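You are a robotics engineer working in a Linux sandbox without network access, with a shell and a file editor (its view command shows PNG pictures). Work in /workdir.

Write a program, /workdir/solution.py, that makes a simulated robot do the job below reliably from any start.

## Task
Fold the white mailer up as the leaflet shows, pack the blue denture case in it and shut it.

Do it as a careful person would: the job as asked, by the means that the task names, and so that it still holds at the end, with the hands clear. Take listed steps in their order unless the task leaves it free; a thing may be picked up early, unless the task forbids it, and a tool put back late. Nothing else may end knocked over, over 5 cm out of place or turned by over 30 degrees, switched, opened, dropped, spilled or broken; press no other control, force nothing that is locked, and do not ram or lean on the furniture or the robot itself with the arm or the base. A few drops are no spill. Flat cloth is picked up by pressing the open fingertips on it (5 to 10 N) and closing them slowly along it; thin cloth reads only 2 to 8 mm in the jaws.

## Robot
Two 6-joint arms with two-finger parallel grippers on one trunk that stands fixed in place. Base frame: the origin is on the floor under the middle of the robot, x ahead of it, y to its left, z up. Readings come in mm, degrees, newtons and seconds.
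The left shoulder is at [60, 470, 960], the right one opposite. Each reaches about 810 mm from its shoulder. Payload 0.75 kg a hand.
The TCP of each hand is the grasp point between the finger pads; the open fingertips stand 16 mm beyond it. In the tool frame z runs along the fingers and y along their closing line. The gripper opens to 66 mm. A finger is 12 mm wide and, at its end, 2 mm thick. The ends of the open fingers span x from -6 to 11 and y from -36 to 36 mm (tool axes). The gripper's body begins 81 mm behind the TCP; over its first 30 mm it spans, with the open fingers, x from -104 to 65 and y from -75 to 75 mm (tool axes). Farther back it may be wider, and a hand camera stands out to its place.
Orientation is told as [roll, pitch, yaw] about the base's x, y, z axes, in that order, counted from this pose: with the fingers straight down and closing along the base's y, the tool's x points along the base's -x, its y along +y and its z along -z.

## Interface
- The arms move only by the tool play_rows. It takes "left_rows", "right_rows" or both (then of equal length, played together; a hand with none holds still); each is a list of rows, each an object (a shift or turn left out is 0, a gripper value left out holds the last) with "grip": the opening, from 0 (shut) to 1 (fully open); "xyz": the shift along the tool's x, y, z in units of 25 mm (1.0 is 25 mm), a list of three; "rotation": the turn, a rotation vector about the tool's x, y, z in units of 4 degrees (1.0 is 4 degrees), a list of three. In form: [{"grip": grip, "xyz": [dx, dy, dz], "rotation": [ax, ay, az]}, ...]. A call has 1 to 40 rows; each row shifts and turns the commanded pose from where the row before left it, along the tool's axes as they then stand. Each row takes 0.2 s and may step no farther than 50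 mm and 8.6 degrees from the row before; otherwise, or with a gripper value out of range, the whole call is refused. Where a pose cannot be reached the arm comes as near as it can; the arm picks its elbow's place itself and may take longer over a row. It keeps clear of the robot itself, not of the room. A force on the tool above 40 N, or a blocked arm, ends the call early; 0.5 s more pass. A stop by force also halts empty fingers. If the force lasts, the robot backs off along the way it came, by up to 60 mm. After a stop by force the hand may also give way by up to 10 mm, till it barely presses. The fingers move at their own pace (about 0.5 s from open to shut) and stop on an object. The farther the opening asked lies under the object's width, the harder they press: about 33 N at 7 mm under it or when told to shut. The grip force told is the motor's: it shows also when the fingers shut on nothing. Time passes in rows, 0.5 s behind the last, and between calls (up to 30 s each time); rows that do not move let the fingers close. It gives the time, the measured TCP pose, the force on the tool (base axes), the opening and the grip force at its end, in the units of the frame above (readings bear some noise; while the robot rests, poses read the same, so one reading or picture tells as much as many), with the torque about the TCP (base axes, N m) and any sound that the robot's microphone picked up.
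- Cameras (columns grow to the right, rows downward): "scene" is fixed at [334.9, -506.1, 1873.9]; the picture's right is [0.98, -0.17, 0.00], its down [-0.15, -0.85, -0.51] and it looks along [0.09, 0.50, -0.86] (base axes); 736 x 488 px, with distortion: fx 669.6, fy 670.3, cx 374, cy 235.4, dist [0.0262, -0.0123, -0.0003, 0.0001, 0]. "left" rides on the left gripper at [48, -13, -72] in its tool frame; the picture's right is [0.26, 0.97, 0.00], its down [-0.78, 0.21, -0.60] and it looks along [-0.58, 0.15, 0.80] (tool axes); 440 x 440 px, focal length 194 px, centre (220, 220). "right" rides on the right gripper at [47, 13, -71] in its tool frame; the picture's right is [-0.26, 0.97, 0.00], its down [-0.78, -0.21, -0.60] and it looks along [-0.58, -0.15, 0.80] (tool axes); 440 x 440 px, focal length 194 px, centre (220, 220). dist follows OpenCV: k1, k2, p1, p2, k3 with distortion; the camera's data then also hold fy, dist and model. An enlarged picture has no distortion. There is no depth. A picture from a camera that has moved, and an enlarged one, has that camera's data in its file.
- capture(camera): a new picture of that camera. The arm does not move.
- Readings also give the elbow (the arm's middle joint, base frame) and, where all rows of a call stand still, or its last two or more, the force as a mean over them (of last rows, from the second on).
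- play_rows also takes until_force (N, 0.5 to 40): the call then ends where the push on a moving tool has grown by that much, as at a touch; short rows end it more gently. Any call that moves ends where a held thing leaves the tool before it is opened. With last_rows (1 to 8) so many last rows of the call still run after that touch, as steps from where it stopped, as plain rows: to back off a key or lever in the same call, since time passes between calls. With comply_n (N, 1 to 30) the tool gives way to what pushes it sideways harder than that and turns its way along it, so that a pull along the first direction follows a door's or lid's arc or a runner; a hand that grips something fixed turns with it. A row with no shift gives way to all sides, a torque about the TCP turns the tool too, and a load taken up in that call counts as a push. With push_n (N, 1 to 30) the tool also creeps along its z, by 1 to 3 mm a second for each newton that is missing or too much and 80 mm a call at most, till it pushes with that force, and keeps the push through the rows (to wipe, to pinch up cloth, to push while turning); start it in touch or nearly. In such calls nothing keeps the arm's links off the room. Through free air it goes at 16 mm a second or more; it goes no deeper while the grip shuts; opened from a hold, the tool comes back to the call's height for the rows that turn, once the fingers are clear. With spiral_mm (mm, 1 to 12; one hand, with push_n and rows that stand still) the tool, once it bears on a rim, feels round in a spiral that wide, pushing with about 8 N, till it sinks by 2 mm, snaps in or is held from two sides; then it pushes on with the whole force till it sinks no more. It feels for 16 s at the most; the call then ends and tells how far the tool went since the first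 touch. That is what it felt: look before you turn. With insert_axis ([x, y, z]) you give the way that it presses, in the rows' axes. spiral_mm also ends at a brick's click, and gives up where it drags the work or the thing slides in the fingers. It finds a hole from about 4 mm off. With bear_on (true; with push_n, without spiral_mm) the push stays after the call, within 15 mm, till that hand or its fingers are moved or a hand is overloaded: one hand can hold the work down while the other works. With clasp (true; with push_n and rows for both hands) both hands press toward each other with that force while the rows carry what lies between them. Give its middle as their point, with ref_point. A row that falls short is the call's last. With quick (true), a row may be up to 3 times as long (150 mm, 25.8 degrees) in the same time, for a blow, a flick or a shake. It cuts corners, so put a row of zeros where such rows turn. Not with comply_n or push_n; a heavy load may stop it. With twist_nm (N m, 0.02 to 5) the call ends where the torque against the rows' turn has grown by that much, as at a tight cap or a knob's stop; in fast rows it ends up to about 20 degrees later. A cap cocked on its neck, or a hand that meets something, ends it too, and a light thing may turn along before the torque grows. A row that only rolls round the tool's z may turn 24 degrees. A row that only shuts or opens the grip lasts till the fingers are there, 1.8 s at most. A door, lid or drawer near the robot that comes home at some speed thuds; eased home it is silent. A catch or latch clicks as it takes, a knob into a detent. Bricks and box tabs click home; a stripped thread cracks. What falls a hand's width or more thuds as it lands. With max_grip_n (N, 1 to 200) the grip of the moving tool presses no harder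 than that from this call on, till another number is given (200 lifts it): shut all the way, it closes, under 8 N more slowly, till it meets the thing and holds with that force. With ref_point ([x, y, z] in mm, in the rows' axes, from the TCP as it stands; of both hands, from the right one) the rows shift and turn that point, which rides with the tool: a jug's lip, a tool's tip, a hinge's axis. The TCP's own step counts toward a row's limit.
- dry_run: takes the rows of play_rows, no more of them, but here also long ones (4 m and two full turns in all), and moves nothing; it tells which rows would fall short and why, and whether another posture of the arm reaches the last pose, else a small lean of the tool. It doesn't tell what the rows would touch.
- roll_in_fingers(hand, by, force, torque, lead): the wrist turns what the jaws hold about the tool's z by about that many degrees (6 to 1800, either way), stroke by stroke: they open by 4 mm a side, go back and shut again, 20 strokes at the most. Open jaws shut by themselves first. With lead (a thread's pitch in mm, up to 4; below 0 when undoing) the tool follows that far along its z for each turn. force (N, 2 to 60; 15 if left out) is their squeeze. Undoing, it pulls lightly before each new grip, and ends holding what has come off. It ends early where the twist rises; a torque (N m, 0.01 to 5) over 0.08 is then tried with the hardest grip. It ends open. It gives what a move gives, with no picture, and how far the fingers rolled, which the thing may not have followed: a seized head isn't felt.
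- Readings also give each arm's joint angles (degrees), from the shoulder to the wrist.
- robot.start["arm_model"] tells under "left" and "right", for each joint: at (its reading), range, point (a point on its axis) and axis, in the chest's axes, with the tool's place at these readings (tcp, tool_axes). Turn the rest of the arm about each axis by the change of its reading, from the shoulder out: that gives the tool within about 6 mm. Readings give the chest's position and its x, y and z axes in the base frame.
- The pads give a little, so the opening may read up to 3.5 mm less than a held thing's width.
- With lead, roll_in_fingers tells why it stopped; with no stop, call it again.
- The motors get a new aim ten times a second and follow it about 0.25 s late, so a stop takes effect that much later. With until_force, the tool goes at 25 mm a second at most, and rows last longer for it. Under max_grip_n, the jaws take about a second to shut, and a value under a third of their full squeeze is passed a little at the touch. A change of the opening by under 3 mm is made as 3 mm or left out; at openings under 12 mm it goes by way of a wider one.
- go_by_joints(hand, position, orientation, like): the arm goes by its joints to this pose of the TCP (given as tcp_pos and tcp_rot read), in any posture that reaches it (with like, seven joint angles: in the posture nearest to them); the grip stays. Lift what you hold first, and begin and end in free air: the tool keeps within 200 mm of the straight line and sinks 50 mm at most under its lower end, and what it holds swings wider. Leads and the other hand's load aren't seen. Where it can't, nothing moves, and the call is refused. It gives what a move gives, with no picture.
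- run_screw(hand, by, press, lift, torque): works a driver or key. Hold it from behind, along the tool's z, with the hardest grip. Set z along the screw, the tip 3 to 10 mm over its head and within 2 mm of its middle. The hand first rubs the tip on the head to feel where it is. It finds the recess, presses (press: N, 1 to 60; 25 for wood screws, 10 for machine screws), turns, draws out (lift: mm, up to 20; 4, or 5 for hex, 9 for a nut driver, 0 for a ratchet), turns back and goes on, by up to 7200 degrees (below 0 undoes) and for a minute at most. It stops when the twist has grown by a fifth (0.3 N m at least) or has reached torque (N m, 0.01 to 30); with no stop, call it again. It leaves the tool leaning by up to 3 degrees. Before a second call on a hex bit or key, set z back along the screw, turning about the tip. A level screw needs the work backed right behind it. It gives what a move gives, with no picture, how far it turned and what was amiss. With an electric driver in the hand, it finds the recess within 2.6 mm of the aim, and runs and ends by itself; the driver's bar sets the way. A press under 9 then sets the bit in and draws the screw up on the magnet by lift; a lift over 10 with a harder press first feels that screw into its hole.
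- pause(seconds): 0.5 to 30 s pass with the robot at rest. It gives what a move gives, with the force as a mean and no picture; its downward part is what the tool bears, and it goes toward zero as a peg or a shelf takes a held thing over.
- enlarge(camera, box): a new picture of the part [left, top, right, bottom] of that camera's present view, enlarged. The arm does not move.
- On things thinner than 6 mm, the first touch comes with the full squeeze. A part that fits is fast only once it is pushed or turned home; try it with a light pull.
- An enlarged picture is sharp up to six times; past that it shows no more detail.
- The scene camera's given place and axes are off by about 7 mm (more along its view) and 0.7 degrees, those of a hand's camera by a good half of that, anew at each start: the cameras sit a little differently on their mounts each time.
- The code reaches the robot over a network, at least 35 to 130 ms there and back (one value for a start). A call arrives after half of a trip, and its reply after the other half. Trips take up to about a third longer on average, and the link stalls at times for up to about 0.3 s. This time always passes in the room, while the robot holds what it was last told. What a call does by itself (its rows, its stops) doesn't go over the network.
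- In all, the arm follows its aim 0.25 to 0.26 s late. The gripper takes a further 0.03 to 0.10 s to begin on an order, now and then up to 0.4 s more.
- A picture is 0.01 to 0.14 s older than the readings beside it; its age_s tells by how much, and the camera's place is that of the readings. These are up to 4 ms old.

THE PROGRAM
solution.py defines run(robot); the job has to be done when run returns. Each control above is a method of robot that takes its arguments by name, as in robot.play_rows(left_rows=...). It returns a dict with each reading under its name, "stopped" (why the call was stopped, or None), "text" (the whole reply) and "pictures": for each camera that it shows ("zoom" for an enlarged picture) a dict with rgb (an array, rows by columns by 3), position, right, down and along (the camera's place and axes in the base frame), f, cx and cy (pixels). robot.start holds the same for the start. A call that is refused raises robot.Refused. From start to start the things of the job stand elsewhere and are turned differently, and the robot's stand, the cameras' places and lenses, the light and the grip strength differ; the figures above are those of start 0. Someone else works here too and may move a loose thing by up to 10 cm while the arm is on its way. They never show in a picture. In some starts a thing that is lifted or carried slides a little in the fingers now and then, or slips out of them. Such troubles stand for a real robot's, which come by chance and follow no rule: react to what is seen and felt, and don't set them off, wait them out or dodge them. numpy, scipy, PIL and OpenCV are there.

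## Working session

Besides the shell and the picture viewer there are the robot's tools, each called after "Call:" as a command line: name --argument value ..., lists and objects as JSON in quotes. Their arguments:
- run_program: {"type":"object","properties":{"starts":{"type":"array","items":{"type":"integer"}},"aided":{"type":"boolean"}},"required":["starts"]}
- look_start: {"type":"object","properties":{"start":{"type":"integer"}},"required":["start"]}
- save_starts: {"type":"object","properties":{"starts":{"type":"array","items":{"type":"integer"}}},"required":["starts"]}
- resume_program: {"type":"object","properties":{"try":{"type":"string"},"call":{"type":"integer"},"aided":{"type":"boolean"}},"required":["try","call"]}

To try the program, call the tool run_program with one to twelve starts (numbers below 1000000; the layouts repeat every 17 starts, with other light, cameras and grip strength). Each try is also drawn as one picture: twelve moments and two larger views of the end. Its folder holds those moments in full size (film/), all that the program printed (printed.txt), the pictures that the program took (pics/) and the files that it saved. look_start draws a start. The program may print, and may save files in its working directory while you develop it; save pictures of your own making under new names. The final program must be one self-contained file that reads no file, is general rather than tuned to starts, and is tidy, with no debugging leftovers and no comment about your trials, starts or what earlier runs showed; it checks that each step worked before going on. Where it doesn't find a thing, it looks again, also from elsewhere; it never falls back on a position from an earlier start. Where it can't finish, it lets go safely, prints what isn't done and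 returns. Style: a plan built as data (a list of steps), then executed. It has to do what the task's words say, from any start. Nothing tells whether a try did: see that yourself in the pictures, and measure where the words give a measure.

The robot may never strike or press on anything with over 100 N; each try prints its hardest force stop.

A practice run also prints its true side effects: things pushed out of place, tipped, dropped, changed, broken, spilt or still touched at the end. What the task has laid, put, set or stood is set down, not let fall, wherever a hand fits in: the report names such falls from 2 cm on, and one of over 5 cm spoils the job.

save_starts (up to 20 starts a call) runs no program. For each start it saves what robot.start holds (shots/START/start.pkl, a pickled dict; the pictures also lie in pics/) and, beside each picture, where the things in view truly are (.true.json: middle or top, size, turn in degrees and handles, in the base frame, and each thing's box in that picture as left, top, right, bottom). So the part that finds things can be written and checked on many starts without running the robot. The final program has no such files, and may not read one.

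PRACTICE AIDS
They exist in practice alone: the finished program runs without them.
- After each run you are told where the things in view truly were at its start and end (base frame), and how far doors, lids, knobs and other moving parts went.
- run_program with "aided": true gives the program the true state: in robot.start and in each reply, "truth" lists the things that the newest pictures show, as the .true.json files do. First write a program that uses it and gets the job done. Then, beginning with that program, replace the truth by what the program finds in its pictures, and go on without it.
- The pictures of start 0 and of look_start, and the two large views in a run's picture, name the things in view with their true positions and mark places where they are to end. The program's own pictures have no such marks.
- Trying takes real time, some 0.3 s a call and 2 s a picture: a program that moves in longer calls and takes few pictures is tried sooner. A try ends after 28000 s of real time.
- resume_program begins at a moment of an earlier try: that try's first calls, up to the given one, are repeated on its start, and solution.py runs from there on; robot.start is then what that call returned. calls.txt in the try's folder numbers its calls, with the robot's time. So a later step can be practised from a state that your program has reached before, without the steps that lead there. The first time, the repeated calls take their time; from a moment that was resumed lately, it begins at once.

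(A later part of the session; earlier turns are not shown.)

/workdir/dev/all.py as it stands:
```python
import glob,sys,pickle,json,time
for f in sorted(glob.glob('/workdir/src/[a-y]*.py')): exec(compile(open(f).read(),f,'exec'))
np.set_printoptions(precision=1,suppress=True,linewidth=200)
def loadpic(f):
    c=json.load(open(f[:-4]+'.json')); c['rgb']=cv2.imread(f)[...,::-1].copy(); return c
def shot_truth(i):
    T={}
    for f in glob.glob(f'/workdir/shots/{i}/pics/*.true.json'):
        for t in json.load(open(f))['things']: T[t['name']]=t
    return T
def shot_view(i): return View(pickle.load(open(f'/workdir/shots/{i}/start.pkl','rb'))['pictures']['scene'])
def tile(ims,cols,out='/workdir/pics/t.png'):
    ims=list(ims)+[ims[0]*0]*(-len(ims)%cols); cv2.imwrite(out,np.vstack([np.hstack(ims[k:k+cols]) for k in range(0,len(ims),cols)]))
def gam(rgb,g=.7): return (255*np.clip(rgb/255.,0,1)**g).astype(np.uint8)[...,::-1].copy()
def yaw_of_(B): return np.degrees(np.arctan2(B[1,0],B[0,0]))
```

```bash
cd /workdir && cat src/h_steps.py
```

```text
# ---------------------------------------------------------------- sliding things into place

def dragging(tools, force):
    """Way points that press down and lean against the friction of what is slid along."""
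    return [Way(b, force * (0.3 * unit(b[:3, 3] - a[:3, 3] + 1e-6) - UP), pace=99.0) for a, b in zip(tools, tools[1:])]


def slide_blank(bench, goal):
    """One stroke of both hands toward a goal."""
    start = bench.box
    end, hands = bench.room.blank_stroke(start, bench.room.blank_route(start, goal)[1])
    poses = between(start, end, int(max(1, np.max(np.divide(gap(start, end), (10, 3))))))
    tools = {hand: [touching(place(at, (*spot, CARD)), axes) for at in poses] for hand, (spot, axes) in hands.items()}
    for hand in HANDS:
        bench.press(hand, tools[hand][0], 6)
    bench.rig.follow_together({hand: dragging(tools[hand], 6) for hand in HANDS}, 3, 3)
    bench.box = end
    for hand in HANDS:
        bench.unpress(hand)


def confirm_case(bench, hand):
    case = bench.case
    if not bench.see_case(hand):
        bench.case = None
        raise Failure("the case is not where it was")
    turned = wrap(2 * (bearing(bench.case[:, 0]) - bearing(case[:, 0]))) / 2
    bench.case = level(*bench.case[:3, 3], bearing(case[:, 0]) + turned)
    if gap(case, bench.case)[0] > 8 or abs(turned) > 12:
        raise Failure("the case has been moved")


def slide_case(bench, goal, tall=None):
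    start = bench.case
    _, (first, *_), hand = bench.room.case_stroke(start, goal, tall)
    bench.press(hand, first, 8, 38.0, lambda: confirm_case(bench, hand))
    poses = between(start, goal, int(max(2, np.max(np.divide(gap(start, goal), (8, 4))))))
    bench.rig.follow(hand, dragging([at @ inverse(start) @ first for at in poses], 8), 3)
    bench.unpress(hand)
    bench.case = None


def clear_case(bench):
    slide_case(bench, bench.room.case_parking(bench.case, bench.box))


# ---------------------------------------------------------------- the front and back walls

def fold_front(bench):
    """The wall overhangs the bench's edge: one finger comes up under it and bends it well past upright."""
    bench.press("left", bench.resting((-26, 14, CARD), (-40, 34, 0)), 20)
    spot, low, high = (35, -90), (128, 53, 100), (127, 53, 104)
    ways = bench.arc("front", spot, ["front"], [Key((0,), low, 36), Key((15,), low, 36, 3), Key((140,), high, 36, 4)], -1)
    bench.approach("right", ways[0].tool, [(30, -40, 90), (20, -35, -3), (0, 0, -6)], 36, fingertip(-1, 36))
    bench.rig.follow("right", ways, 3, 4)
    bench.wait(14)
    bench.rig.move("right", *bench.arc("front", spot, ["front"], [Key((140,), high, 36), Key((78,), high, 36)], -1))
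    bench.angles["front"] = 82
    bench.withdraw("right", [(5, -20, 8), (20, -30, 80)])
    bench.unpress("left")


def raise_back(bench):
    """The blank is tipped by its front wall, so that a finger gets under the lid and lifts it."""
    bench.grip("right", bench.on_front_wall(24, bench.angles["front"], -5, 1))
    bench.look()
    spot, low, high = (-56, 152), (-24, 60, -92), (-42, 60, -30)
    ways = bench.arc("lid", spot, ["back"], [Key((7,), low, 60), Key((15,), low, 60, 0.5), Key((86,), high, 60, 1.5)], 1)
    under, out = bench.at((*spot, 5), attitude(*low), fingertip(1, 60)), -turn_z(low[0])[:, 0]
    stops = [bench.shifted(under, offset) for offset in (100 * out + (0, 0, 70), 75 * out + (0, 0, 3))]
    tips = [bench.tipped((-1, 0, 0), np.array([0.0, 251.0, 0.0]), degrees) for degrees in (0, 5, 10, 15)]
    bench.carry("right", tips[1:], 0.6)
    bench.travel("left", stops[0], 60, fingertip(1, 60))
    bench.busy.add("left")
    bench.rig.move("left", Way(stops[1]))
    bench.rig.settle("left")
    bench.rig.move("left", Way(under, pace=12.0))
    bench.carry("right", tips[2::-1], 0.6)
    bench.ungrip("right", rest=False)
    bench.press("right", bench.resting((45, -2, CARD), (120, 23, 120)), 20)
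    bench.rig.follow("left", ways, 3, 4)
    bench.wait(10)
    bench.rig.move("left", *bench.arc("lid", spot, ["back"], [Key((86,), high, 60), Key((40,), part_way(low, high, 0.4), 60)], 1))
    bench.angles["back"] = 47
    away = bench.backward(bench.rig.arms["left"].aimed)
    bench.withdraw("left", [75 * away, 90 * away + (0, 0, 40)])
    bench.unpress("right")


def fold_back(bench):
    bench.press("right", bench.resting((165, 20, CARD), (128, 38, 0)), 22)
    spot, low, high = (-48, 158), (-41, 67, -14), (-43, 45, -18)
    first = min(bench.angles["back"] - 3, 55)
    ways = bench.arc("lid", spot, ["back"], [Key((first,), low), Key((60,), low, 0, 1.5), Key((145,), high, 0, 2)])
    away = bench.backward(ways[0].tool)
    bench.approach("left", ways[0].tool, [110 * away + (-20, 0, 60), 90 * away + (0, 8, -6), (0, 8, -6)], 0)
    bench.rig.follow("left", ways, 3, 4)
    bench.wait(14)
    bench.rig.move("left", *bench.arc("lid", spot, ["back"], [Key((145,), high), Key((76,), part_way(low, high, 0.2))]))
    bench.angles["back"] = 84
    bench.withdraw("left", [(-20, 15, 0), (-110, 30, 70)])
    bench.unpress("right")


def hold_front(bench, hand):
    side = SIDE[hand]
    bench.grip(hand, bench.on_front_wall(30 * side, bench.angles["front"], -15 * side, side))


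def carry_to_work(bench):
    hold_front(bench, "right")
    bench.look()
    work = bench.room.work
    bench.carry("right", [raised(at, 1.5) for at in between(bench.box, work, 5)] + [work])
    bench.ungrip("right")


# ---------------------------------------------------------------- the ears and the side walls

EARS = {  # the spot pushed, three attitudes on the way, and the offsets for coming and for going
    "back": ((111, 76), ((195, 45, 28), (180, 50, 40), (172, 56, 55)), ((60, 15, 90), (30, 8, 15), (0, 4, 0)), (70, -10, 90)),
    "front": ((109, -80), ((172, 40, 180), (180, 40, 180), (186, 40, 180)), ((30, -15, 70), (0, -4, 0)), (40, -10, 70)),
}


def fold_ear(bench, hand, wall):
    ear = f"{hand} {wall} ear"
    spot, attitudes, coming, going = EARS[wall]
    spot, (a, b, c) = sided(spot, hand), (sided_attitude(angles, hand) for angles in attitudes)
    ways = bench.arc(ear, spot, [ear], [Key((-4,), a), Key((12,), a, 0, 1), Key((85,), b, 0, 1.5), Key((152,), c, 0, 2)])
    bench.approach(hand, ways[0].tool, [sided(offset, hand) for offset in coming], 0)
    bench.rig.follow(hand, ways, 2, 4)
    bench.wait(8)
    bench.rig.move(hand, *bench.arc(ear, spot, [ear], [Key((152,), c), Key((85,), b), Key((76,), b)]))
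    bench.angles[ear] = 86
    bench.withdraw(hand, [sided((20, 0, 15), hand), sided(going, hand)])


def fold_ears(bench, hand):
    hold_front(bench, OTHER[hand])
    bench.bear(OTHER[hand], 10)
    for wall in EARS:
        if not ear_in(bench, hand, wall):
            bench.look(["front", "back"])
            fold_ear(bench, hand, wall)
    bench.ungrip(OTHER[hand])


def ear_in(bench, hand, wall):
    return bench.angles[f"{hand} {wall} ear"] > 72


def nudge_back(bench, hand):
    """The back wall has crept outward; pushed upright again, it brings its ears down to the floor."""
    angles = sided_attitude((220, 50, 60), hand)
    ways = bench.arc(hand + " wing", sided((92, 142), hand), ["back"], [Key((58,), angles), Key((93,), angles, 0, 0.5)])
    bench.approach(hand, ways[0].tool, [sided((60, -10, 50), hand), sided((30, 0, 15), hand), (0, 0, 0)], 0)
    bench.rig.move(hand, *ways)
    bench.angles["back"] = 83
    bench.withdraw(hand, [(0, 20, 0), sided((50, 15, 20), hand)], rest=False)


def side_creases(hand):
    return [f"{hand} {part}" for part in ("outer", "top", "inner")]


def rolling_ways(bench, hand):
    """One finger raises the side wall and rolls it over the ears, while the other opens to straddle it."""
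    a, b, c, d, e, f = (sided_attitude(angles, hand) for angles in (
        (182, 46, 13), (187, 36, -59), (147, 24, -118), (137, 22, -138), (121, 18, -149), (100, 15, -170)))
    keys = [Key((17, 6, 6), a, 0, 0.3), Key((88, 10, 8), b, 0, 0.7), Key((90, 20, 12), part_way(b, c, 0.4), 0, 1.2),
            Key((90, 55, 12), c, 66, 1.2), Key((90, 88, 12), d, 66, 1.5), Key((90, 88, 45), e, 62, 1.5)]
    creases, finger = side_creases(hand), -SIDE[hand]
    return bench.arc(creases[2], sided((171, -5), hand), creases, keys, finger) + [
        bench.touch(creases[2], sided((171 + 11 * t, -5), hand), dict(zip(creases, (90, 87, 45 + 33 * t))),
                    Key((), part_way(e, f, t), 62 - 26 * t, 1.5), finger) for t in (0.25, 0.5, 0.75, 1.0)]


def fold_side(bench, hand):
    side, holder, rig = SIDE[hand], OTHER[hand], bench.rig
    bench.grip(holder, bench.on_front_wall(-40 * side, bench.angles["front"], 21 * side, -side, 35))
    bench.angles["front"] = 89
    rig.move(holder, Way(bench.on_front_wall(-40 * side, 89, 21 * side, -side, 35)))
    if bench.angles[holder + " inner"] < 70:
        bench.bear(holder, 10)
        nudge_back(bench, hand)
        bench.bear(holder, 0)
    first = rolling_ways(bench, hand)[0].tool
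    stops = [bench.shifted(first, sided(offset, hand)) for offset in ((60, 5, 50), (45, 5, -2), (-3, 0, -2))]
    tips = [bench.tipped((-0.7, -side, 0), sided((-FLOOR_X, FLOOR_Y, 0), hand), degrees) for degrees in (0, 5, 10, 16)]
    bench.carry(holder, tips[1:])
    bench.travel(hand, stops[0], 0, fingertip(-side, 0))
    bench.busy.add(hand)
    rig.move(hand, Way(stops[1]), Way(stops[2], pace=15.0))
    rig.settle(hand)
    bench.carry(holder, tips[2::-1])
    bench.bear(holder, 15)
    bench.angles.update(zip(side_creases(hand), (15, 3, 3)))
    bench.look()
    rig.follow(hand, rolling_ways(bench, hand), 3, 3)
    tool = inverse(bench.box) @ rig.arms[hand].aimed
    pinch = bench.at((74.5 * side, *place(tool, TIP)[1:]), tool[:3, :3])
    low = raised(pinch, -5)
    bench.angles.update(dict.fromkeys(side_creases(hand), 90))
    rig.move(hand, Way(pinch, opening=0), *[Way(pinch)] * 3)
    rig.move(hand, *[Way(pinch)] * 3, max_grip_n=18)
    rig.move(hand, Way(pinch, -24 * UP), Way(low, -24 * UP, pace=2.0), Way(low, -24 * UP))
    rig.move(hand, Way(low), Way(low, opening=30), Way(low), Way(low), max_grip_n=200)
    bench.withdraw(hand, [80 * bench.backward(low)], rest=False)
    press_top(bench, hand)
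    leave_top(bench, hand)
    bench.ungrip(holder)


def press_top(bench, hand):
    """Lay the shut fingers across a side wall's top and press its tab home."""
    side, axes = SIDE[hand], attitude(*sided_attitude((172, 50, 0), hand))
    edges = (finger_edges(0, 0, np.arange(0, 40, 0.5)) - TIP) @ axes.T + (62 * side, -16, 0)
    top = bench.at((62 * side, -16, 56.3 - edges[np.abs(side * edges[:, 0] - 75) < 5, 2].min()), axes)
    bench.approach(hand, top, [sided((20, 0, 50), hand), (0, 0, 8)], 0)
    bench.rig.lean(hand, top, 17 * bench.box[:3, :3] @ (-0.2 * side, 0, -1))


def leave_top(bench, hand):
    bench.withdraw(hand, [(0, 0, 0), (0, 0, 10), sided((30, 0, 50), hand)])


# ---------------------------------------------------------------- the tuck, the case and the wings

def on_tuck(bench, lid, tuck):
    frame, sway = bench.frame("tuck", lid=lid, tuck=tuck), np.radians(60)
    axes = aim(frame[:3, :3] @ (-np.sin(sway), -np.cos(sway), 0), -frame[:3, 2])
    return Way(bench.at(place(frame, (42, TUCK_Y + 23, CARD / 2)), axes), pace=12.0)


def fold_tuck(bench):
    press_top(bench, "right")
    leave_top(bench, "right")
    bench.look()
    press_top(bench, "left")
    bench.look(["back", "lid", "tuck"])
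    start = bench.angles["lid"], bench.angles["tuck"]
    bench.grip("right", on_tuck(bench, *start).tool, 40, 30)
    bench.rig.follow("right", [on_tuck(bench, *part_way(start, (-29, 120), t)) for t in np.linspace(0, 1, 15)], 3, 4)
    bench.wait(8)
    bench.rig.move("right", *(on_tuck(bench, *part_way((-29, 120), (-14, 68), t)) for t in np.linspace(0, 1, 7)))
    bench.angles.update(lid=-13, tuck=66)
    bench.ungrip("right", 30, 60)
    leave_top(bench, "left")


CASE_GRIP = pose(attitude(90, 25, 180), (0, 0, 13) - attitude(90, 25, 180) @ TIP)
INTO_BOX = ((110, -90, 95), (0, -70, 85), (0, -18, 55), (0, -5, 30))


def case_grip(bench, case, tall):
    """The right hand's pose for taking the case just as it is to set it down; None if it cannot."""
    over = bench.shifted(bench.box @ level(0, 3, CARD, 0) @ CASE_GRIP, INTO_BOX[0])
    options = []
    for flip in (0, 180):
        pick = slid(case, (0, 0, flip)) @ CASE_GRIP
        low, high, end = (easy_posture("right", tool) for tool in (pick, raised(pick, 100), over))
        if low is not None and high is not None and end is not None and np.abs(low - high).max() < 60:
            postures = [low, *np.linspace(high, end, 9)]
            least = min(min(room("right", q, bench.room.height + 20), hand_gap(forward("right", q), tall) - 12) for q in postures)
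            options += [(0.1 * abs(high[5] - end[5]) - 5 * min(least, 12), pick)] * bool(least > 2)
    return min(options, key=lambda o: o[0])[1] if options else None


def fetch_case(bench):
    """Slide the case to the nearest place from which it can be packed."""
    room_, tall = bench.room, box_points(bench.box, bench.angles)
    free = np.minimum(room_.free, clearance(room_.chart, blank_cover(room_.chart, [bench.box], ["floor", "back"])))
    places = sorted(((effort + 6 * room_.crowding(free, [bench.case, at], CASE_RING, 10), at)
                     for at, spare, effort in room_.case_places(bench.case, free)
                     if spare > 15 and np.linalg.norm((at[:3, 3] - SHOULDER["right"])[:2]) < 665), key=lambda p: p[0])
    for _, at in places:
        if (all(case_grip(bench, slid(at, error), tall) is not None
                for error in ((0, 0, 0), (6, 6, 6), (-6, -6, -6), (6, -6, 6), (-6, 6, -6)))
                and room_.case_stroke(bench.case, at, tall)[0] > 2):
            return slide_case(bench, at, tall)
    raise Failure("the case cannot be brought within reach")


def pack_case(bench):
    rig, case = bench.rig, bench.case
    pick = case_grip(bench, case, box_points(bench.box, bench.angles))
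    if pick is None:
        return fetch_case(bench)
    bench.travel("right", raised(pick, 100), 66)
    confirm_case(bench, "right")
    pick = bench.case @ inverse(case) @ pick
    bench.busy.add("right")
    rig.move("right", Way(raised(pick, 30)))
    rig.settle("right")
    rig.move("right", Way(pick, pace=10.0))
    rig.move("right", Way(pick, opening=0), *[Way(pick)] * 5, max_grip_n=15)
    bench.case = None
    if abs(rig.arms["right"].width - CASE_WIDTH) > 6:
        raise Failure("the case is not in the fingers")
    rig.move("right", Way(raised(pick, 100)))
    bench.travel("right", bench.shifted(bench.box @ level(0, 3, CARD, 0) @ CASE_GRIP, INTO_BOX[0]))
    bench.look()
    put = bench.box @ level(0, 3, CARD, 0) @ CASE_GRIP
    rig.move("right", *(Way(bench.shifted(put, offset)) for offset in INTO_BOX[1:]))
    rig.settle("right")
    rig.move("right", Way(raised(put, 1), pace=8.0), Way(put))
    rig.move("right", Way(put, opening=66), Way(put), Way(put), max_grip_n=200)
    bench.withdraw("right", [(0, -12, 45), (0, -60, 70)])


def hold_case(bench, hand, heading=102, opening=24, force=20):
    top = bench.resting(sided((4, -6, CARD + CASE_HEIGHT), hand), sided_attitude((heading, 27, 180), hand), opening)
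    bench.approach(hand, top, [sided((50, -70, 65), hand), sided((10, -25, 50), hand), (0, 0, 8)], opening)
    bench.rig.lean(hand, top, -force * UP)


def leave_case(bench, hand):
    bench.withdraw(hand, [(0, 0, 0), (0, 0, 10), sided((10, -25, 45), hand), sided((50, -70, 60), hand)])


def turn_case(bench):
    """Two fingertips twist the case round in the box, so that it lies along it, clear of the tuck."""
    case = inverse(bench.box) @ bench.case
    turned = (90 - bearing(case[:, 0])) % 180
    goal = level(0, 3.5, CARD, bearing(case[:, 0]) + turned)
    first = bench.resting(case[:3, 3] + CASE_HEIGHT * UP, (85 - turned / 2, 24, 180), 54)
    bench.approach("left", first, [(-50, -70, 65), (-10, -25, 50), (0, 0, 8)], 54)
    bench.rig.lean("left", first, -10 * UP)
    tools = [bench.box @ at @ inverse(bench.case) @ first for at in between(case, goal, 15)]
    bench.rig.follow("left", [Way(tool, -10 * UP) for tool in tools], 3)
    leave_case(bench, "left")
    bench.case = None


def fold_wing(bench, hand):
    hold_case(bench, OTHER[hand])
    bench.look(["lid"])
    wing, spot = hand + " wing", sided((102, 152), hand)
    a, b, c = (sided_attitude(angles, hand) for angles in ((185, 50, 47), (172, 50, 21), (163, 52, 35)))
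    keys = [Key((-6, bench.angles["lid"]), a), Key((15, 0), a, 0, 1.5), Key((50, 2), part_way(a, b, 0.5), 0, 2),
            Key((90, -4), b, 0, 2), Key((146, -18), c, 0, 1.5)]
    ways = bench.arc(wing, spot, [wing, "lid"], keys)
    bench.approach(hand, ways[0].tool, [sided((70, 10, 40), hand), sided((40, 8, 15), hand), (0, 5, 0)], 0)
    bench.rig.follow(hand, ways)
    bench.wait(8)
    bench.rig.move(hand, *bench.arc(wing, spot, [wing, "lid"], [Key((146, -18), c), Key((90, -14), b), Key((76, -14), b)]))
    bench.angles.update({wing: 86, "lid": -14})
    bench.withdraw(hand, [sided((20, 0, 15), hand), sided((70, -10, 50), hand)])
    leave_case(bench, OTHER[hand])


# ---------------------------------------------------------------- shutting the lid

def cupping(lean):
    """The left hand's attitude over the lid: swayed to the left, and leaning toward the back."""
    axes = turn((1, 0, 0), lean) @ attitude(0, 20, 0)
    heading, tilt = bearing(axes[:, 2]), np.degrees(np.arccos(-axes[2, 2]))
    return heading, tilt, bearing((attitude(heading, tilt, 0).T @ axes)[:, 0])


def cup(bench, x, key):
    """The front fingertip lies on the tuck and the rear one just off the lid; gives the way point and the lean."""
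    (lid, tuck), (radius, clear) = key.angles, key.attitude
    frame = bench.frame("lid", lid=lid)
    front = place(bench.frame("tuck", lid=lid, tuck=tuck), (x, TUCK_Y + radius, 0))
    across = -clear - place(inverse(frame), front)[2]
    chord = across * frame[:3, 2] - np.sqrt(max(key.opening ** 2 - across ** 2, 0)) * frame[:3, 1]
    lean = max(4, np.degrees(np.arctan2(chord[2], chord[1]))) if lid > 5 else 5
    tool = bench.at(front + (0, 0, 2), attitude(*cupping(lean)), fingertip(-1, key.opening))
    return Way(tool, -key.force * bench.box[:3, :3] @ frame[:3, 1], 12.0, key.opening), lean


def hold_side(bench):
    axes = attitude(180, 37, 180)
    ends = (finger_edges(0, 30, np.zeros(1)) - TIP) @ axes.T
    top = bench.at((80, -22, 55) - ends[ends[:, 2] < ends[:, 2].min() + 0.01].mean(0), axes)
    bench.approach("right", top, [(50, -10, 40), (0, 0, 8)], 30)
    bench.rig.lean("right", top, bench.box[:3, :3] @ (-4, 0, -15))


def shut_lid(bench):
    """The open fingers cup the tuck and lead it in behind the front wall; then one presses the lid down."""
    hold_side(bench)
    bench.look(["lid", "tuck"])
    rig, x, lid, tuck = bench.rig, -12, bench.angles["lid"], bench.angles["tuck"]
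    keys = [Key((lid, tuck - 8), (30, 5), 36), Key((0, tuck + 10), (30, 5), 36, 1)] + [
        Key(angles, spots, 36, 2) for angles, spots in (((12, 110), (30, 5)), ((30, 117), (30, 4)), ((45, 119), (30, 2)),
                                                        ((62, 118), (29, 1)), ((69, 112), (25, 0)), ((77, 100), (17, -1)))]
    ways, leans = zip(*(cup(bench, x, key) for key in between_keys(keys)))
    bench.approach("left", ways[0].tool, [(0, -30, 30), (0, 0, 5)], 36, fingertip(-1, 36))
    rig.follow("left", ways)
    spot = x, place(inverse(bench.box @ bench.frame("lid", lid=77)) @ ways[-1].tool, fingertip(1, 36))[1]
    rig.arms["left"].point = fingertip(1, 66)
    keys = [Key((angle,), cupping(leans[-1] - less), opening, 2)
            for angle, less, opening in ((78, 0, 36), (78, 3, 46), (78, 6, 56), (79, 8, 66))] + [Key((91,), cupping(6), 66, 4)]
    ways = [bench.touch("lid", spot, {"lid": key.angles[0]}, key, 1) for key in between_keys(keys, 4)]
    rig.follow("left", ways, 2, 8)
    for force in (10, 18):
        rig.move("left", *[Way(ways[-1].tool, -force * UP)] * 3)
    bench.angles.update({"lid": 90, "tuck": 90, "left wing": 90, "right wing": 90})
    bench.withdraw("left", [(0, 0, 0), (0, 0, 8), (0, 0, 38), (0, -30, 118)])
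    bench.withdraw("right", [(0, 0, 0), (3, 0, 10), (50, -10, 40)])
```

```bash
cd /workdir && cat src/i_plan.py dev/har.py dev/looks.py dev/t23.py dev/pp.sh
```

```text
# ---------------------------------------------------------------- getting to know the bench

def park_arms(bench):
    """Each arm gets the resting place from which it hides the least of the bench."""
    for hand, arm in bench.rig.arms.items():
        swings = (25, 10, -10, -30, -50) if hand == "right" else (25, 10, 0)
        options = [np.r_[arm.side * swing, arm.home[1:]] for swing in swings]
        arm.home = options[np.argmin([bench.eyes.hidden_share(hand, q, BENCH_HEIGHT) + 0.01 * k for k, q in enumerate(options)])]
        bench.rig.jump(hand, arm.home)


def calibrate(bench, count):
    """Each hand looks at the flat blank from many sides; that tells how its joints and its camera truly stand."""
    eyes, rig = bench.eyes, bench.rig
    lie = eyes.find_blank()
    for hand in HANDS:
        for _ in range(3):
            sights = []
            for q in eyes.viewpoints(hand, eyes.lies[lie], count, len(eyes.sights)):
                rig.sweep(hand, q, 0)
                sights.append(Sight(hand, rig.arms[hand].reading, eyes.hand_view(hand), lie))
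                eyes.measure(sights[-1])
            bench.rest(hand)
            sights, lie = [sight for sight in sights if sight.blank is not None], eyes.find_blank()
            eyes.sights += [sight for sight in sights if sight.lie == lie]
            if sum(sight.lie == lie and sight.hand == hand for sight in eyes.sights) >= 0.6 * count:
                break
        else:
            raise Failure(f"the {hand} hand's camera does not find the mailer")
    if eyes.adjust() > 2.0:
        raise Failure("the cameras do not agree")
    eyes.place_scene()
    bench.box = eyes.lies[lie]


def locate_case(bench):
    """Finds the case on the bench: with the scene camera, or else with the hands' cameras from here and there."""
    eyes, height = bench.eyes, bench.box[2, 3]
    case, miss = find_case(eyes.overview(), height)
    if case is not None:
        case, miss = find_case(eyes.close_up(place(case, CASE_HULL), 70.0), height)
    if miss < 2.5:
        bench.case = case
        return
    for hand, swing in (("right", 35), ("right", 12), ("right", 58), ("left", -35), ("left", -12)):
        bench.rig.sweep(hand, np.array([swing, 5.0, 85.0, 0.0, 85.0, 0.0]), 66)
        found = bench.see_case(hand)
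        bench.rest(hand)
        if found:
            return
    raise Failure("the case is not to be seen")


def survey(bench):
    eyes = bench.eyes
    for sight in eyes.sights:
        sight.view.frame = eyes.lies[sight.lie] @ inverse(sight.blank)
    locate_case(bench)
    scene = eyes.overview()
    edge = find_bench_edge([sight.view for sight in eyes.sights] + [scene], bench.box)
    if edge is None:
        raise Failure("the bench's edge is not to be seen")
    bench.room = Room(scene, edge, bench.box, bench.case)


# ---------------------------------------------------------------- checking the steps

def case_is_clear(bench):
    bench.look()
    locate_case(bench)
    return bench.room.gap(bench.room.work_zone(bench.box), bench.case, CASE_RING) > 6


def overhangs(bench):
    bench.look()
    off = inverse(bench.room.overhang) @ bench.box
    return abs(off[0, 3]) < 18 and abs(off[1, 3]) < 7 and abs(bearing(off[:, 0])) < 4.5


def is_at_work(bench):
    bench.look(["front", "back"])
    far, turned = gap(bench.box, bench.room.work)
    return far < 14 and turned < 6


def folded(least, *creases):
    def check(bench, *_):
        bench.look(creases)
        return all(bench.angles[crease] > least for crease in creases)
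    return check


def case_in_box(bench):
    """Looks into the box from above with the left hand's camera."""
    bench.look()
    bench.travel("left", bench.at((-15, -75, 135), attitude(75, 12, 0)), 66)
    case, miss = find_case(bench.eyes.hand_view("left"), bench.box[2, 3] + CARD)
    bench.rest("left")
    bench.case = case if miss < 6 and np.abs(place(inverse(bench.box), case[:3, 3])[:2]).max() < 45 else None
    return bench.case is not None


def is_packed(bench):
    if bench.case is None and case_in_box(bench):
        return True
    bench.look(["back", "lid", "tuck"])
    locate_case(bench)
    return False


def lies_along(bench):
    if bench.case is None and not case_in_box(bench):
        raise Failure("the case is not in the box")
    extent = place(inverse(bench.box) @ bench.case, CASE_RING)
    return np.abs(extent[:, 0]).max() < 55 and np.abs(extent[:, 1] - 3.5).max() < 37


# ---------------------------------------------------------------- the plan

@dataclass
class Step:
    """Something to do until its check holds; a step with no check is done once it has run through."""
    name: str
    act: object
    check: object = None
    arguments: tuple = ()
    tries: int = 3


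PLAN = [
    Step("park the arms", park_arms),
    Step("calibrate on the flat mailer", calibrate, None, (11,)),
    Step("survey the bench", survey),
    Step("slide the case out of the way", clear_case, case_is_clear, tries=4),
    Step("slide the mailer to the bench's edge", lambda bench: slide_blank(bench, bench.room.overhang), overhangs, tries=8),
    Step("calibrate at the place of work", calibrate, None, (6,)),
    Step("fold the front wall up", fold_front, folded(70, "front")),
    Step("raise the back wall", raise_back, folded(30, "back")),
    Step("fold the back wall up", fold_back, folded(72, "back")),
    Step("set the mailer between the hands", carry_to_work, is_at_work),
    Step("fold the left ears in", fold_ears, folded(72, "left back ear", "left front ear"), ("left",)),
    Step("fold the right ears in", fold_ears, folded(72, "right back ear", "right front ear"), ("right",)),
    Step("roll the left wall over its ears", fold_side, folded(78, *side_creases("left")), ("left",)),
    Step("roll the right wall over its ears", fold_side, folded(78, *side_creases("right")), ("right",)),
    Step("fold the tuck", fold_tuck, folded(52, "tuck")),
    Step("pack the case", pack_case, is_packed, tries=7),
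    Step("turn the case along the box", turn_case, lies_along),
    Step("fold the left wing", fold_wing, folded(70, "left wing"), ("left",)),
    Step("fold the right wing", fold_wing, folded(70, "right wing"), ("right",)),
    Step("shut the lid", shut_lid, folded(85, "lid")),
]


def let_go(bench):
    """Opens the fingers, draws the hands back the way they point, and takes them to rest."""
    for hand, arm in bench.rig.arms.items():
        try:
            if hand in bench.busy:
                tool = arm.tool
                bench.rig.move(hand, Way(tool), Way(tool, opening=min(66, arm.width + 22)), Way(tool), max_grip_n=200)
                bench.withdraw(hand, [60 * bench.backward(tool), 75 * bench.backward(tool) + (0, 0, 40)], rest=False)
            bench.rest(hand)
        except (Failure, bench.rig.robot.Refused):
            continue
    bench.busy.clear()


def carry_out(bench, step):
    """Does a step, and again where it has not worked; gives None or what went wrong last."""
    trouble = None
    for attempt in range(step.tries + 1):
        try:
            if step.check and step.check(bench):
                return None
            if attempt < step.tries:
                step.act(bench, *step.arguments)
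                if not step.check:
                    return None
                trouble = "it did not hold"
        except (Failure, bench.rig.robot.Refused) as error:
            trouble = str(error)
            print(f"{step.name}: {trouble}")
            let_go(bench)
    return trouble


def run(robot):
    bench = Bench(robot)
    for index, step in enumerate(PLAN):
        trouble = carry_out(bench, step)
        if trouble:
            print(f"Stopped ({trouble}). Not done: " + "; ".join(rest.name for rest in PLAN[index:]) + ".")
            return
    print("The mailer is folded, packed and shut.")


# ================= development harness
import pickle,time,inspect,base64,zlib,traceback,copy
np.set_printoptions(precision=1,suppress=True,linewidth=220)
USE_TRUTH=True; RESUME=None; STOP=None; AFTER=None
def key(n): return n.replace('white mailer ','').replace('wall top','top').replace(' wall','').replace('lid wing','wing').replace(' flap','')
def short(n): return ''.join(w[0] for w in n.split()) if ' ' in n else n
class Logged:
    def __init__(s,r):
        s._r=r; s.start=r.start; s.Refused=r.Refused; s.log=[]; s.n=0; s.last=r.start; s.truth={}; s.looks=[]; s.shown={}; s.b=None; s.G=None; s.events=[]; s._t(r.start)
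    def _t(s,r):
        for t in r.get('truth',[]): s.truth[key(t['name'])]=t
    def state(s):
        d={short(k):round(t['now']) for k,t in s.truth.items() if 'now' in t}
        for k,n in(('white mailer','M'),('blue denture case','C')):
            if k in s.truth: t=s.truth[k]; d[n]=tuple(round(v) for v in(*t['centre'],t['yaw'],t['tilt']))
        return d
    def __getattr__(s,name):
        f=getattr(s._r,name)
        def call(**kw):
            r=f(**kw); s.n+=1; s._t(r)
            if 'left_tcp_pos' in r: s.last=r
            fr=[x for x in inspect.stack(0)[1:] if x.function not in('<lambda>','<genexpr>','play','take','call')]; fr=fr[:[x.function for x in fr].index('carry_out')] if any(x.function=='carry_out' for x in fr) else fr[:2]
            fr=[x for x in fr if x.function not in('act','move','dev_close','dev_track','close_up','follow_together','sweep','dev_cal')]; where='<'.join(x.function for x in fr[:2])
            s.log.append(dict(n=s.n,name=name,kw=kw,where=where,reply={k:v for k,v in r.items() if k!='pictures'}))
            extra=[l for l in r['text'].split('\n') if l and not l.startswith(('time_s','left_','right_','chest','left joints','right joints','stops so far'))]
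            if name in('capture','enlarge') or extra and 'as much as was asked' in extra[0]: extra=''
            d=s.state(); ch=' '.join(f'{k}={v}'.replace(' ','') for k,v in d.items() if s.shown.get(k)!=v); s.shown=d; arms=''
            if s.b is not None and s.b.box is not None and name=='play_rows':
                iB=inverse(s.b.box)
                for h in s.b.busy:
                    a=copy.copy(s.b.rig.arms[h]); a.read(r); arms+=f" {h[0]}:e{iB[:3,:3]@-a.miss()} F{(iB[:3,:3]@a.force).round()} w{a.width:.0f}"
            print(f'[{s.n}] {s.last["time_s"]:.0f}s {name[:4]} {where}{arms} {ch}',*(['>>',extra] if extra else []))
            if extra: s.events.append(f'{s.n}:{extra[0][:50]}')
            return r
        return call
def true_box(L):
    m=L.truth['white mailer']; return level(*m['centre'][:2],740.,m['yaw'])
real_track=getattr(Eyes,'track',None); real_cal=calibrate; real_close=Eyes.close_up
def dev_close(self,*a):
    v=real_close(self,*a); self.last_view=(self.rig.robot.n,v); return v
Eyes.close_up=dev_close
def dev_track(self,box,angles,creases):
    L=self.rig.robot; t0=time.process_time()
    if real_track: got=real_track(self,box,angles,creases)
    else: got=None; self.close_up(box_points(box,angles))
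    n,v=self.last_view; true=None
    if 'white mailer' in L.truth: true=(L.G@true_box(L),{**angles,**{k:t['now'] for k,t in L.truth.items() if k in angles and 'now' in t}})
    L.looks.append(dict(n=n,frame=v.frame,box=box,angles=dict(angles),creases=creases,arms={h:(a.joints,a.width) for h,a in self.rig.arms.items()},true=true,got=got,busy=set(L.b.busy),where=L.log[-1]['where'],tilt=L.truth.get('white mailer',{}).get('tilt'),case=L.truth.get('blue denture case')))
    if got and true:
        D=inverse(true[0])@got[0]; print('    track err',D[:2,3],round(bearing(D[:,0]),1),{short(k):round(got[1][k]-true[1][k]) for k in angles if k in creases or abs(got[1][k]-true[1][k])>10},round(time.process_time()-t0,1))
    elif got: print('    track',got[0][:2,3],round(bearing(got[0][:,0]),1),{short(k):round(got[1][k]) for k in creases})
    r=true if USE_TRUTH else got
    return r[0],dict(r[1])
Eyes.track=dev_track
def dev_cal(b,count):
    real_cal(b,count); L=b.rig.robot
    if 'white mailer' in L.truth: L.G=b.box@inverse(true_box(L))
    print('   cal',len(b.eyes.sights),len(b.eyes.lies),b.box[:3,3],round(bearing(b.box[:,0]),1),*[a.offsets for a in b.rig.arms.values()])
for s_ in PLAN:
    if s_.act is real_cal: s_.act=dev_cal
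def snapshot(b):
    L=b.rig.robot; e=copy.copy(b.eyes); e.rig=None; e.last_view=None; e.__dict__.pop('recent',None)
    def slim(v): v=copy.copy(v); v.rgb=v.grey=None; return v
    e.scene=slim(e.scene); e.lenses={h:slim(v) for h,v in e.lenses.items()}; e.sights=[]; e.scene_views=[]
    R=copy.copy(b.room)
    if R: R.chart=copy.copy(R.chart); R.chart.rgb=R.chart.light=R.chart.slope=None; R.free=R.free.round(); R.known=R.known.round()
    def plain(o):
        if isinstance(o,(View,Chart,Room,Eyes,Arm)): return ('OBJ',type(o).__name__,{k:plain(v) for k,v in vars(o).items()})
        if isinstance(o,dict): return {k:plain(v) for k,v in o.items()}
        return o
    return zlib.compress(pickle.dumps(plain(dict(eyes=e,room=R,arms=b.rig.arms,box=b.box,case=b.case,angles=b.angles,G=getattr(L,'G',None),n=L.n,truth=L.truth))))
def restore(L,blob):
    def rich(o):
        if isinstance(o,tuple) and len(o)==3 and isinstance(o[0],str) and o[0]=='OBJ':
            x=globals()[o[1]].__new__(globals()[o[1]]); x.__dict__.update({k:rich(v) for k,v in o[2].items()}); return x
        if isinstance(o,dict): return {k:rich(v) for k,v in o.items()}
        return o
    S=rich(pickle.loads(zlib.decompress(base64.b64decode(blob)))); b=Bench.__new__(Bench); b.rig=Rig.__new__(Rig); b.rig.robot=L; b.rig.arms=S['arms']; b.eyes=S['eyes']; b.eyes.rig=b.rig
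    b.room,b.box,b.case,b.angles,b.busy=S['room'],S['box'],S['case'],dict(S['angles']),set(); L.G=S['G']; L.n=S['n']; L.truth={**S['truth'],**L.truth}; return b
def run(robot):
    L=Logged(robot); snaps={}; done=[]; first=0; t0=time.process_time()
    try:
        if RESUME: first=RESUME[0]; b=restore(L,RESUME[1])
        else: b=Bench(L)
        L.b=b
        for k,step in list(enumerate(PLAN))[first:STOP]:
            snaps[k]=(L.n,snapshot(b)); n0=L.n; print(f'==== {k} {step.name} at call {L.n}'); count=[0]
            def act(*a,f=step.act): count[0]+=1; return f(*a)
            trouble=carry_out(b,Step(step.name,act,step.check,step.arguments,step.tries)); done.append(f'{k}@{n0}'+(f'x{count[0]}' if count[0]!=1 else ''))
            if k==2 and b.room: print('   room',b.room.overhang[:2,3],round(bearing(b.room.overhang[:,0]),1),b.room.work[:2,3])
            if trouble: done.append('FAILED '+step.name+': '+trouble); break
        else:
            snaps[k+1]=(L.n,snapshot(b))
            if AFTER: AFTER(b)
    except Exception: traceback.print_exc(); done.append('CRASH '+traceback.format_exc()[-400:])
    finally:
        pickle.dump(dict(log=L.log,looks=L.looks,snaps=snaps),open('log.pkl','wb'))
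        print(' '*2500); print(*done,'| calls',L.n,'t',round(L.last['time_s']),'cpu',round(time.process_time()-t0),'|',*[e for e in L.events if 'click' not in e][-6:])
exec(open('/workdir/dev/all.py').read())
import os
def key(n): return n.replace('white mailer ','').replace('wall top','top').replace(' wall','').replace('lid wing','wing').replace(' flap','')
def short(n): return ''.join(w[0] for w in n.split()) if ' ' in n else n
def load_looks(run):
    d=glob.glob('/workdir/runs/'+run+'*')[0]; P=pickle.load(open(d+'/log.pkl','rb'))
    pics=[f for f in sorted(glob.glob(d+'/pics/*_zoom.png'),key=lambda f:int(os.path.basename(f).split('_')[0]))]
    calls=[e['n'] for e in P['log'] if e['name']=='enlarge']; pics=pics[len(pics)-len(calls):]; m=dict(zip(calls,pics)); out=[]
    for L in P['looks']:
        L=dict(L); T={}
        for e in P['log']:
            if e['n']<=L['n']:
                for t in e['reply'].get('truth',[]):
                    if 'now' in t: T[key(t['name'])]=t['now']
        if L['true']: L['true']=(L['true'][0],{k:T.get(k,L['angles'][k]) for k in CREASES})
        L['file']=m[L['n']]; L['run']=os.path.basename(d); out.append(L)
    return out
def view_of(L):
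    v=View(loadpic(L['file'])); v.frame=L['frame']; return v
def draw(v,box,angles,im=None,col=(0,255,0)):
    im=gam(v.rgb) if im is None else im
    for k,F in panel_frames(angles).items():
        o=PANELS[k][3]; p=v.pixels(place(box@F,np.c_[o,np.full(len(o),CARD/2)]))
        cv2.polylines(im,[np.rint(p*16).astype(np.int32)],True,col,1,cv2.LINE_AA,4)
    return im
if __name__=='__main__':
    A=load_looks('052_start16'); print([(i,L['n'],L['where']) for i,L in enumerate(A)])
    B=load_looks('052_start0'); print([(i,L['n'],L['where']) for i,L in enumerate(B)])
    ims=[]
    for L in (A[11],A[19],A[24],B[17],B[24],B[26]):
        v=view_of(L); im=gam(v.rgb); cv2.putText(im,f"{L['run']} {L['n']}",(5,15),0,.5,(0,255,255)); ims.append(im)
    tile(ims,2)
exec(open('/workdir/dev/looks.py').read().split("if __name__")[0])
rng=np.random.default_rng(0)
for run in sys.argv[1:]:
  A=load_looks(run); errs=[]
  for i,L in enumerate(A):
    if i and A[i-1]['n']==L['n']-1 and not L['creases']: continue
    v=view_of(L); t=time.time(); K=Likeness(v); B,a=L['true']; s0=K.score(B,a)
    B1=slid(B,rng.normal(0,(4,4,2))); a1={k:x+rng.normal(0,3) for k,x in a.items()}
    for k in L['creases']: a1[k]=rng.choice([0.,88.])
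    b2,a2,q=K.fit(B1,a1,L['creases']); D=inverse(B)@b2; s=K.score(b2,a2); errs.append([*D[:2,3],bearing(D[:,0]),time.time()-t,q])
    bad={short(k):round(a2[k]-a[k]) for k in a if abs(a2[k]-a[k])>(3 if k in L['creases'] else 7)}
    if bad or np.abs(errs[-1][:3]).max()>1.5 or s[0]<.9*s0[0]: print(i,L['where'][5:],[short(k) for k in L['creases']],f'{s0[0]:.0f}/{s0[1]:.0f} -> {s[0]:.0f}/{s[1]:.0f}',D[:2,3],round(bearing(D[:,0]),1),bad)
  e=np.array(errs); print(run,len(e),'mean',e.mean(0).round(2).tolist(),'sd',e.std(0).round(2).tolist(),'minq',e[:,4].min())
#!/bin/bash
# pp.sh RUN firststep laststep : compact log
d=$(ls -d runs/$1* | head -1)
sed -n "/==== $2 /,/==== $(( ${3:-$2} + 1 )) /p" $d/printed.txt | grep -v -E "^ *$|settle<| enla | capt |rest[^=]*$|travel[^=]*$|approach[^=]*$" | sed -E 's/ [0-9]+s (play|paus) / /; s/  +/ /g; s/\[ /[/g; s/\. / /g; s/\.\]/]/g; s/ w0//g' | ( [ -n "$4" ] && sed -E "s/ $4:e\[[^]]*\] F\[[^]]*\]( w[0-9]+)?//" || cat ) | cut -c1-200
```

```bash
cd /workdir; cat dev/all.py dev/mock.py dev/chk.py; ls runs | tail -30
```

```text
import glob,sys,pickle,json,time
for f in sorted(glob.glob('/workdir/src/[a-y]*.py')): exec(compile(open(f).read(),f,'exec'))
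np.set_printoptions(precision=1,suppress=True,linewidth=200)
def loadpic(f):
    c=json.load(open(f[:-4]+'.json')); c['rgb']=cv2.imread(f)[...,::-1].copy(); return c
def shot_truth(i):
    T={}
    for f in glob.glob(f'/workdir/shots/{i}/pics/*.true.json'):
        for t in json.load(open(f))['things']: T[t['name']]=t
    return T
def shot_view(i): return View(pickle.load(open(f'/workdir/shots/{i}/start.pkl','rb'))['pictures']['scene'])
def tile(ims,cols,out='/workdir/pics/t.png'):
    ims=list(ims)+[ims[0]*0]*(-len(ims)%cols); cv2.imwrite(out,np.vstack([np.hstack(ims[k:k+cols]) for k in range(0,len(ims),cols)]))
def gam(rgb,g=.7): return (255*np.clip(rgb/255.,0,1)**g).astype(np.uint8)[...,::-1].copy()
def yaw_of_(B): return np.degrees(np.arctan2(B[1,0],B[0,0]))
exec(open('/workdir/dev/all.py').read()); import inspect,copy
class Robot:
    class Refused(Exception): pass
    start=pickle.load(open('/workdir/shots/10/start.pkl','rb'))
    def pause(s,**k): return None
class MRig(Rig):
    def take(s,r): return r
    def play(s,traces,**o):
        for h,t in traces.items():
            a=s.arms[h]; w=[x.function for x in inspect.stack(0)[1:8] if x.function not in('play','move','sweep','follow_together','<genexpr>')]
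            for q,l,op in t:
                a.goal=q; a.load=l; a.reading=q-a.offsets
                if op is not None: a.opening=op; a.width=max(op,56 if 'pack_case' in w else 0)
                body,links=arm_points(h,q); offp=lambda p:np.maximum(p[:,0]-PLATE_X,p[:,2]-PLATE_Z).min()
                m=dict(lim=min((q-JOINT_LOW).min(),(JOINT_HIGH-q).min()),q3=q[2],q5=q[4],plate=min(offp(body),offp(links[:10])-ARM_RADIUS),bench=body[:,2].min()-740)
                for k,v in m.items():
                    if v<s.m.get((h[0],k),(1e9,))[0]: s.m[h[0],k]=(v,'<'.join(w[:2]))
    def settle(s,*a): pass
real_wr=within_reach; LEAN=[0]
def within_reach(h,t,p):
    r=real_wr(h,t,p); LEAN[0]=max(LEAN[0],gap(r,t)[1]); return r
def mock(box,angles={},case=None):
    b=Bench.__new__(Bench); b.rig=MRig(Robot()); b.rig.m={}; b.box=box; b.case=case; b.angles={**dict.fromkeys(CREASES,0.),**angles}; b.busy=set(); b.look=lambda *a:None; b.see_case=lambda h:True
    for a in b.rig.arms.values(): a.goal=a.reading=a.home
    b.room=type('R',(),dict(height=740.,work=level(385,55,740,-80)))(); return b
def trial(b,f,*a):
    b.rig.m={}; LEAN[0]=0
    try: f(b,*a); r=''
    except Failure as e: r='FAIL '+str(e); b.busy.clear()
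    lim=dict(lim=8,q3=20,q5=10,plate=15,bench=8)
    print(f'  {f.__name__:14}',*a,f'lean {LEAN[0]:.0f}',*[f'{h}.{k}={v:.0f}({w})' for (h,k),(v,w) in b.rig.m.items() if v<lim[k]],r)
def edge_steps(b):
    for f in(fold_front,raise_back,fold_back,carry_to_work): trial(b,f)
def work_steps(b):
    for h in HANDS: trial(b,fold_ears,h)
    for h in HANDS: trial(b,fold_side,h)
    trial(b,fold_tuck); b.case=level(480,-110,740,20); trial(b,pack_case); b.case=b.box@level(0,3,CARD,0); trial(b,turn_case)
    for h in HANDS: trial(b,fold_wing,h)
    trial(b,shut_lid)
if __name__=='__main__':
    for p in[(350,15),(372,72),(340,-20)]: print('edge',p); edge_steps(mock(level(*p,740,-45)))
    for p in[(385,55,-80),(397,67,-80),(405,78,-75),(405,78,-85),(375,45,-80)]: print('work',p); work_steps(mock(level(p[0],p[1],740,p[2]),dict(front=80,back=82)))
# offline clearance checker
def _box(x0,x1,y0,y1,z0,z1):
    N=np.array([[-1,0,0],[1,0,0],[0,-1,0],[0,1,0],[0,0,-1],[0,0,1.]]); d=np.array([-x0,x1,-y0,y1,-z0,z1.__float__()])
    ax=[np.linspace(a,b,max(2,int((b-a)/12)+1)) for a,b in((x0,x1),(y0,y1),(z0,z1))]
    G=np.stack(np.meshgrid(*ax,indexing='ij'),-1).reshape(-1,3); return N,d,G[(G@N.T-d).max(1)>-1e-6]
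BODY={'rail':_box(-19,19,-75,75,-102,-74),'flange':_box(-37,29,-45,45,-102,-95),'motor':_box(-65,12,-30,30,-134,-102),'box':_box(-116,-65,-26,26,-137,-93),
      'cam':_box(19,65,-38,38,-100,-70),'wrist':_box(-29,29,-29,29,-225,-134)}
def finger_poly(s,op):
    w=op/2; P=[((0,0,1),16),((0,0,-1),74),((-1,0,.397),2+.397*16),((1,0,.287),9.5+.287*16),((0,-s,-.096),-w-.096*16),((0,s,.445),w+2+.445*16),((0,s,0),w+25),((1,0,0),29),((-1,0,0),29)]
    N=np.array([p[0] for p in P],float); d=np.array([p[1] for p in P]); n=np.linalg.norm(N,axis=1); return N/n[:,None],d/n
def _panel_pts():
    out={}
    for k,(_,_,_,o) in PANELS.items():
        lo,hi=o.min(0),o.max(0); G=np.stack(np.meshgrid(np.arange(lo[0]+1,hi[0],5),np.arange(lo[1]+1,hi[1],5)),-1).reshape(-1,2); G=G[inside_outline(o,G)]
        E=np.vstack([np.linspace(a,b,max(2,int(np.linalg.norm(b-a)/4))) for a,b in zip(o,np.roll(o,-1,0))]); G=np.vstack([G,E]); out[k]=np.c_[G,np.full(len(G),1.45)]
    return out
PP=_panel_pts(); PNAME=np.concatenate([[k]*len(v) for k,v in PP.items()])
def box_pts(B,ang):
    F=panel_frames(ang); return np.vstack([place(B@F[k],v) for k,v in PP.items()])
def arm_pts(h,q,op):
    T,P,_=chain(h,q); hp=np.vstack([b[2] for b in BODY.values()]+[finger_edges(0,op,np.arange(0,90,6.))])
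    return T,place(T,hp),np.vstack([np.linspace(P[3],P[2],12),np.linspace(P[2],P[0],8)])
def sdf(T,op,pts,fingers=True,body=True):
    p=place(inverse(T),pts); parts=([(k,b[0],b[1]) for k,b in BODY.items()] if body else [])+([(f'f{s:+d}',*finger_poly(s,op)) for s in(-1,1)] if fingers else [])
    D=np.stack([(p@N.T-d).max(1) for _,N,d in parts],1); return D,[k for k,_,_ in parts]
def clear(h,q,op,B,ang,other=None,touch=(),c=None):
    """dict of clearances"""
    T,hp,links=arm_pts(h,q,op); out={}
    bp=box_pts(B,ang); near=np.linalg.norm(bp-place(T,(0,0,-70)),axis=1)<190; bp=bp[near]; nm=PNAME[near]
    if len(bp):
        D,parts=sdf(T,op,bp); D=D-1.45; Db=D[:,:-2]; i,j=np.unravel_index(Db.argmin(),Db.shape); out['body']=(Db[i,j],parts[j]+'/'+nm[i])
        Df=D[:,-2:].copy(); only=[t for t in touch if isinstance(t,int)]; mk=np.isin(nm,[t for t in touch if isinstance(t,str)])
        if only and op>12: Df[mk,(only[0]+1)//2]=99
        else: Df[mk]=99
        None; i,j=np.unravel_index(Df.argmin(),Df.shape); out['fing']=(Df[i,j],parts[-2+j]+'/'+nm[i])
    nb=sum(len(b[2]) for b in BODY.values()); on=np.ones(len(hp),bool) if c is None else (hp[:,0]+hp[:,1]>c-15)
    z=np.where(on,hp[:,2]-740,99); out['bench']=(z[:nb].min(),''); out['tipz']=(z[nb:].min(),'')
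    pl=lambda p:np.hypot(np.maximum(p[:,0]-185,0),np.maximum(p[:,2]-833,0))+np.minimum(np.maximum(p[:,0]-185,p[:,2]-833),0)
    out['plate']=(min(pl(hp).min(),pl(links[:16]).min()-30),'')
    lf=lambda p:((p[:,0]+p[:,1]-(800 if c is None else max(800,c+550)))/2**.5*-1)*.86+(p[:,2]-740)*.5
    k=(hp[:,0]-hp[:,1]<480)&(hp[:,2]<1020); out['leaf']=(lf(hp[k]).min() if k.any() else 99,'')
    if other is not None:
        oh='left' if h=='right' else 'right'; T2,hp2,l2=arm_pts(oh,*other); D,parts=sdf(T,op,hp2); i,j=np.unravel_index(D.argmin(),D.shape)
        d2=min(sdf(T,op,l2)[0].min()-32,sdf(T2,other[1],links)[0].min()-32,np.linalg.norm(links[:,None]-l2,axis=2).min()-64); out['arms']=(min(D[i,j],d2),parts[j] if D[i,j]<d2 else 'link')
    m=np.minimum(q-JOINT_LOW,JOINT_HIGH-q); m[2]=q[2]-11.2-15; out['joint']=(m.min(),f'q{m.argmin()+1}'); out['sing']=(abs(q[4]),'')
    return out
WANT=dict(body=8,fing=3,bench=8,tipz=1.5,plate=15,leaf=20,arms=25,joint=8,sing=15)
def worst(list_):
    W={}
    for n,o in enumerate(list_):
        for k,v in o.items():
            if k not in W or v[0]<W[k][0]: W[k]=(v[0],v[1],n)
    return W
def show(W,N): return ' '.join(f"{'!' if v[0]<WANT[k] else ''}{k}={v[0]:.0f}"+(f"({v[1]}@{v[2]}/{N})" if v[0]<WANT[k]*1.0 else '') for k,v in W.items() if v[0]<3*WANT[k])
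030_start10
031_start10
032_start10
033_start10
034_start10
035_start10
036_start10
037_start10
038_start10
039_start10
040_start10
041_start10
042_start10
043_start10
044_start10
045_start10
046_start10
047_start10
048_start10
049_start0
049_start12
049_start14
049_start15
049_start16
049_start8
050_start0
050_start16
051_start16
052_start0
052_start16
```

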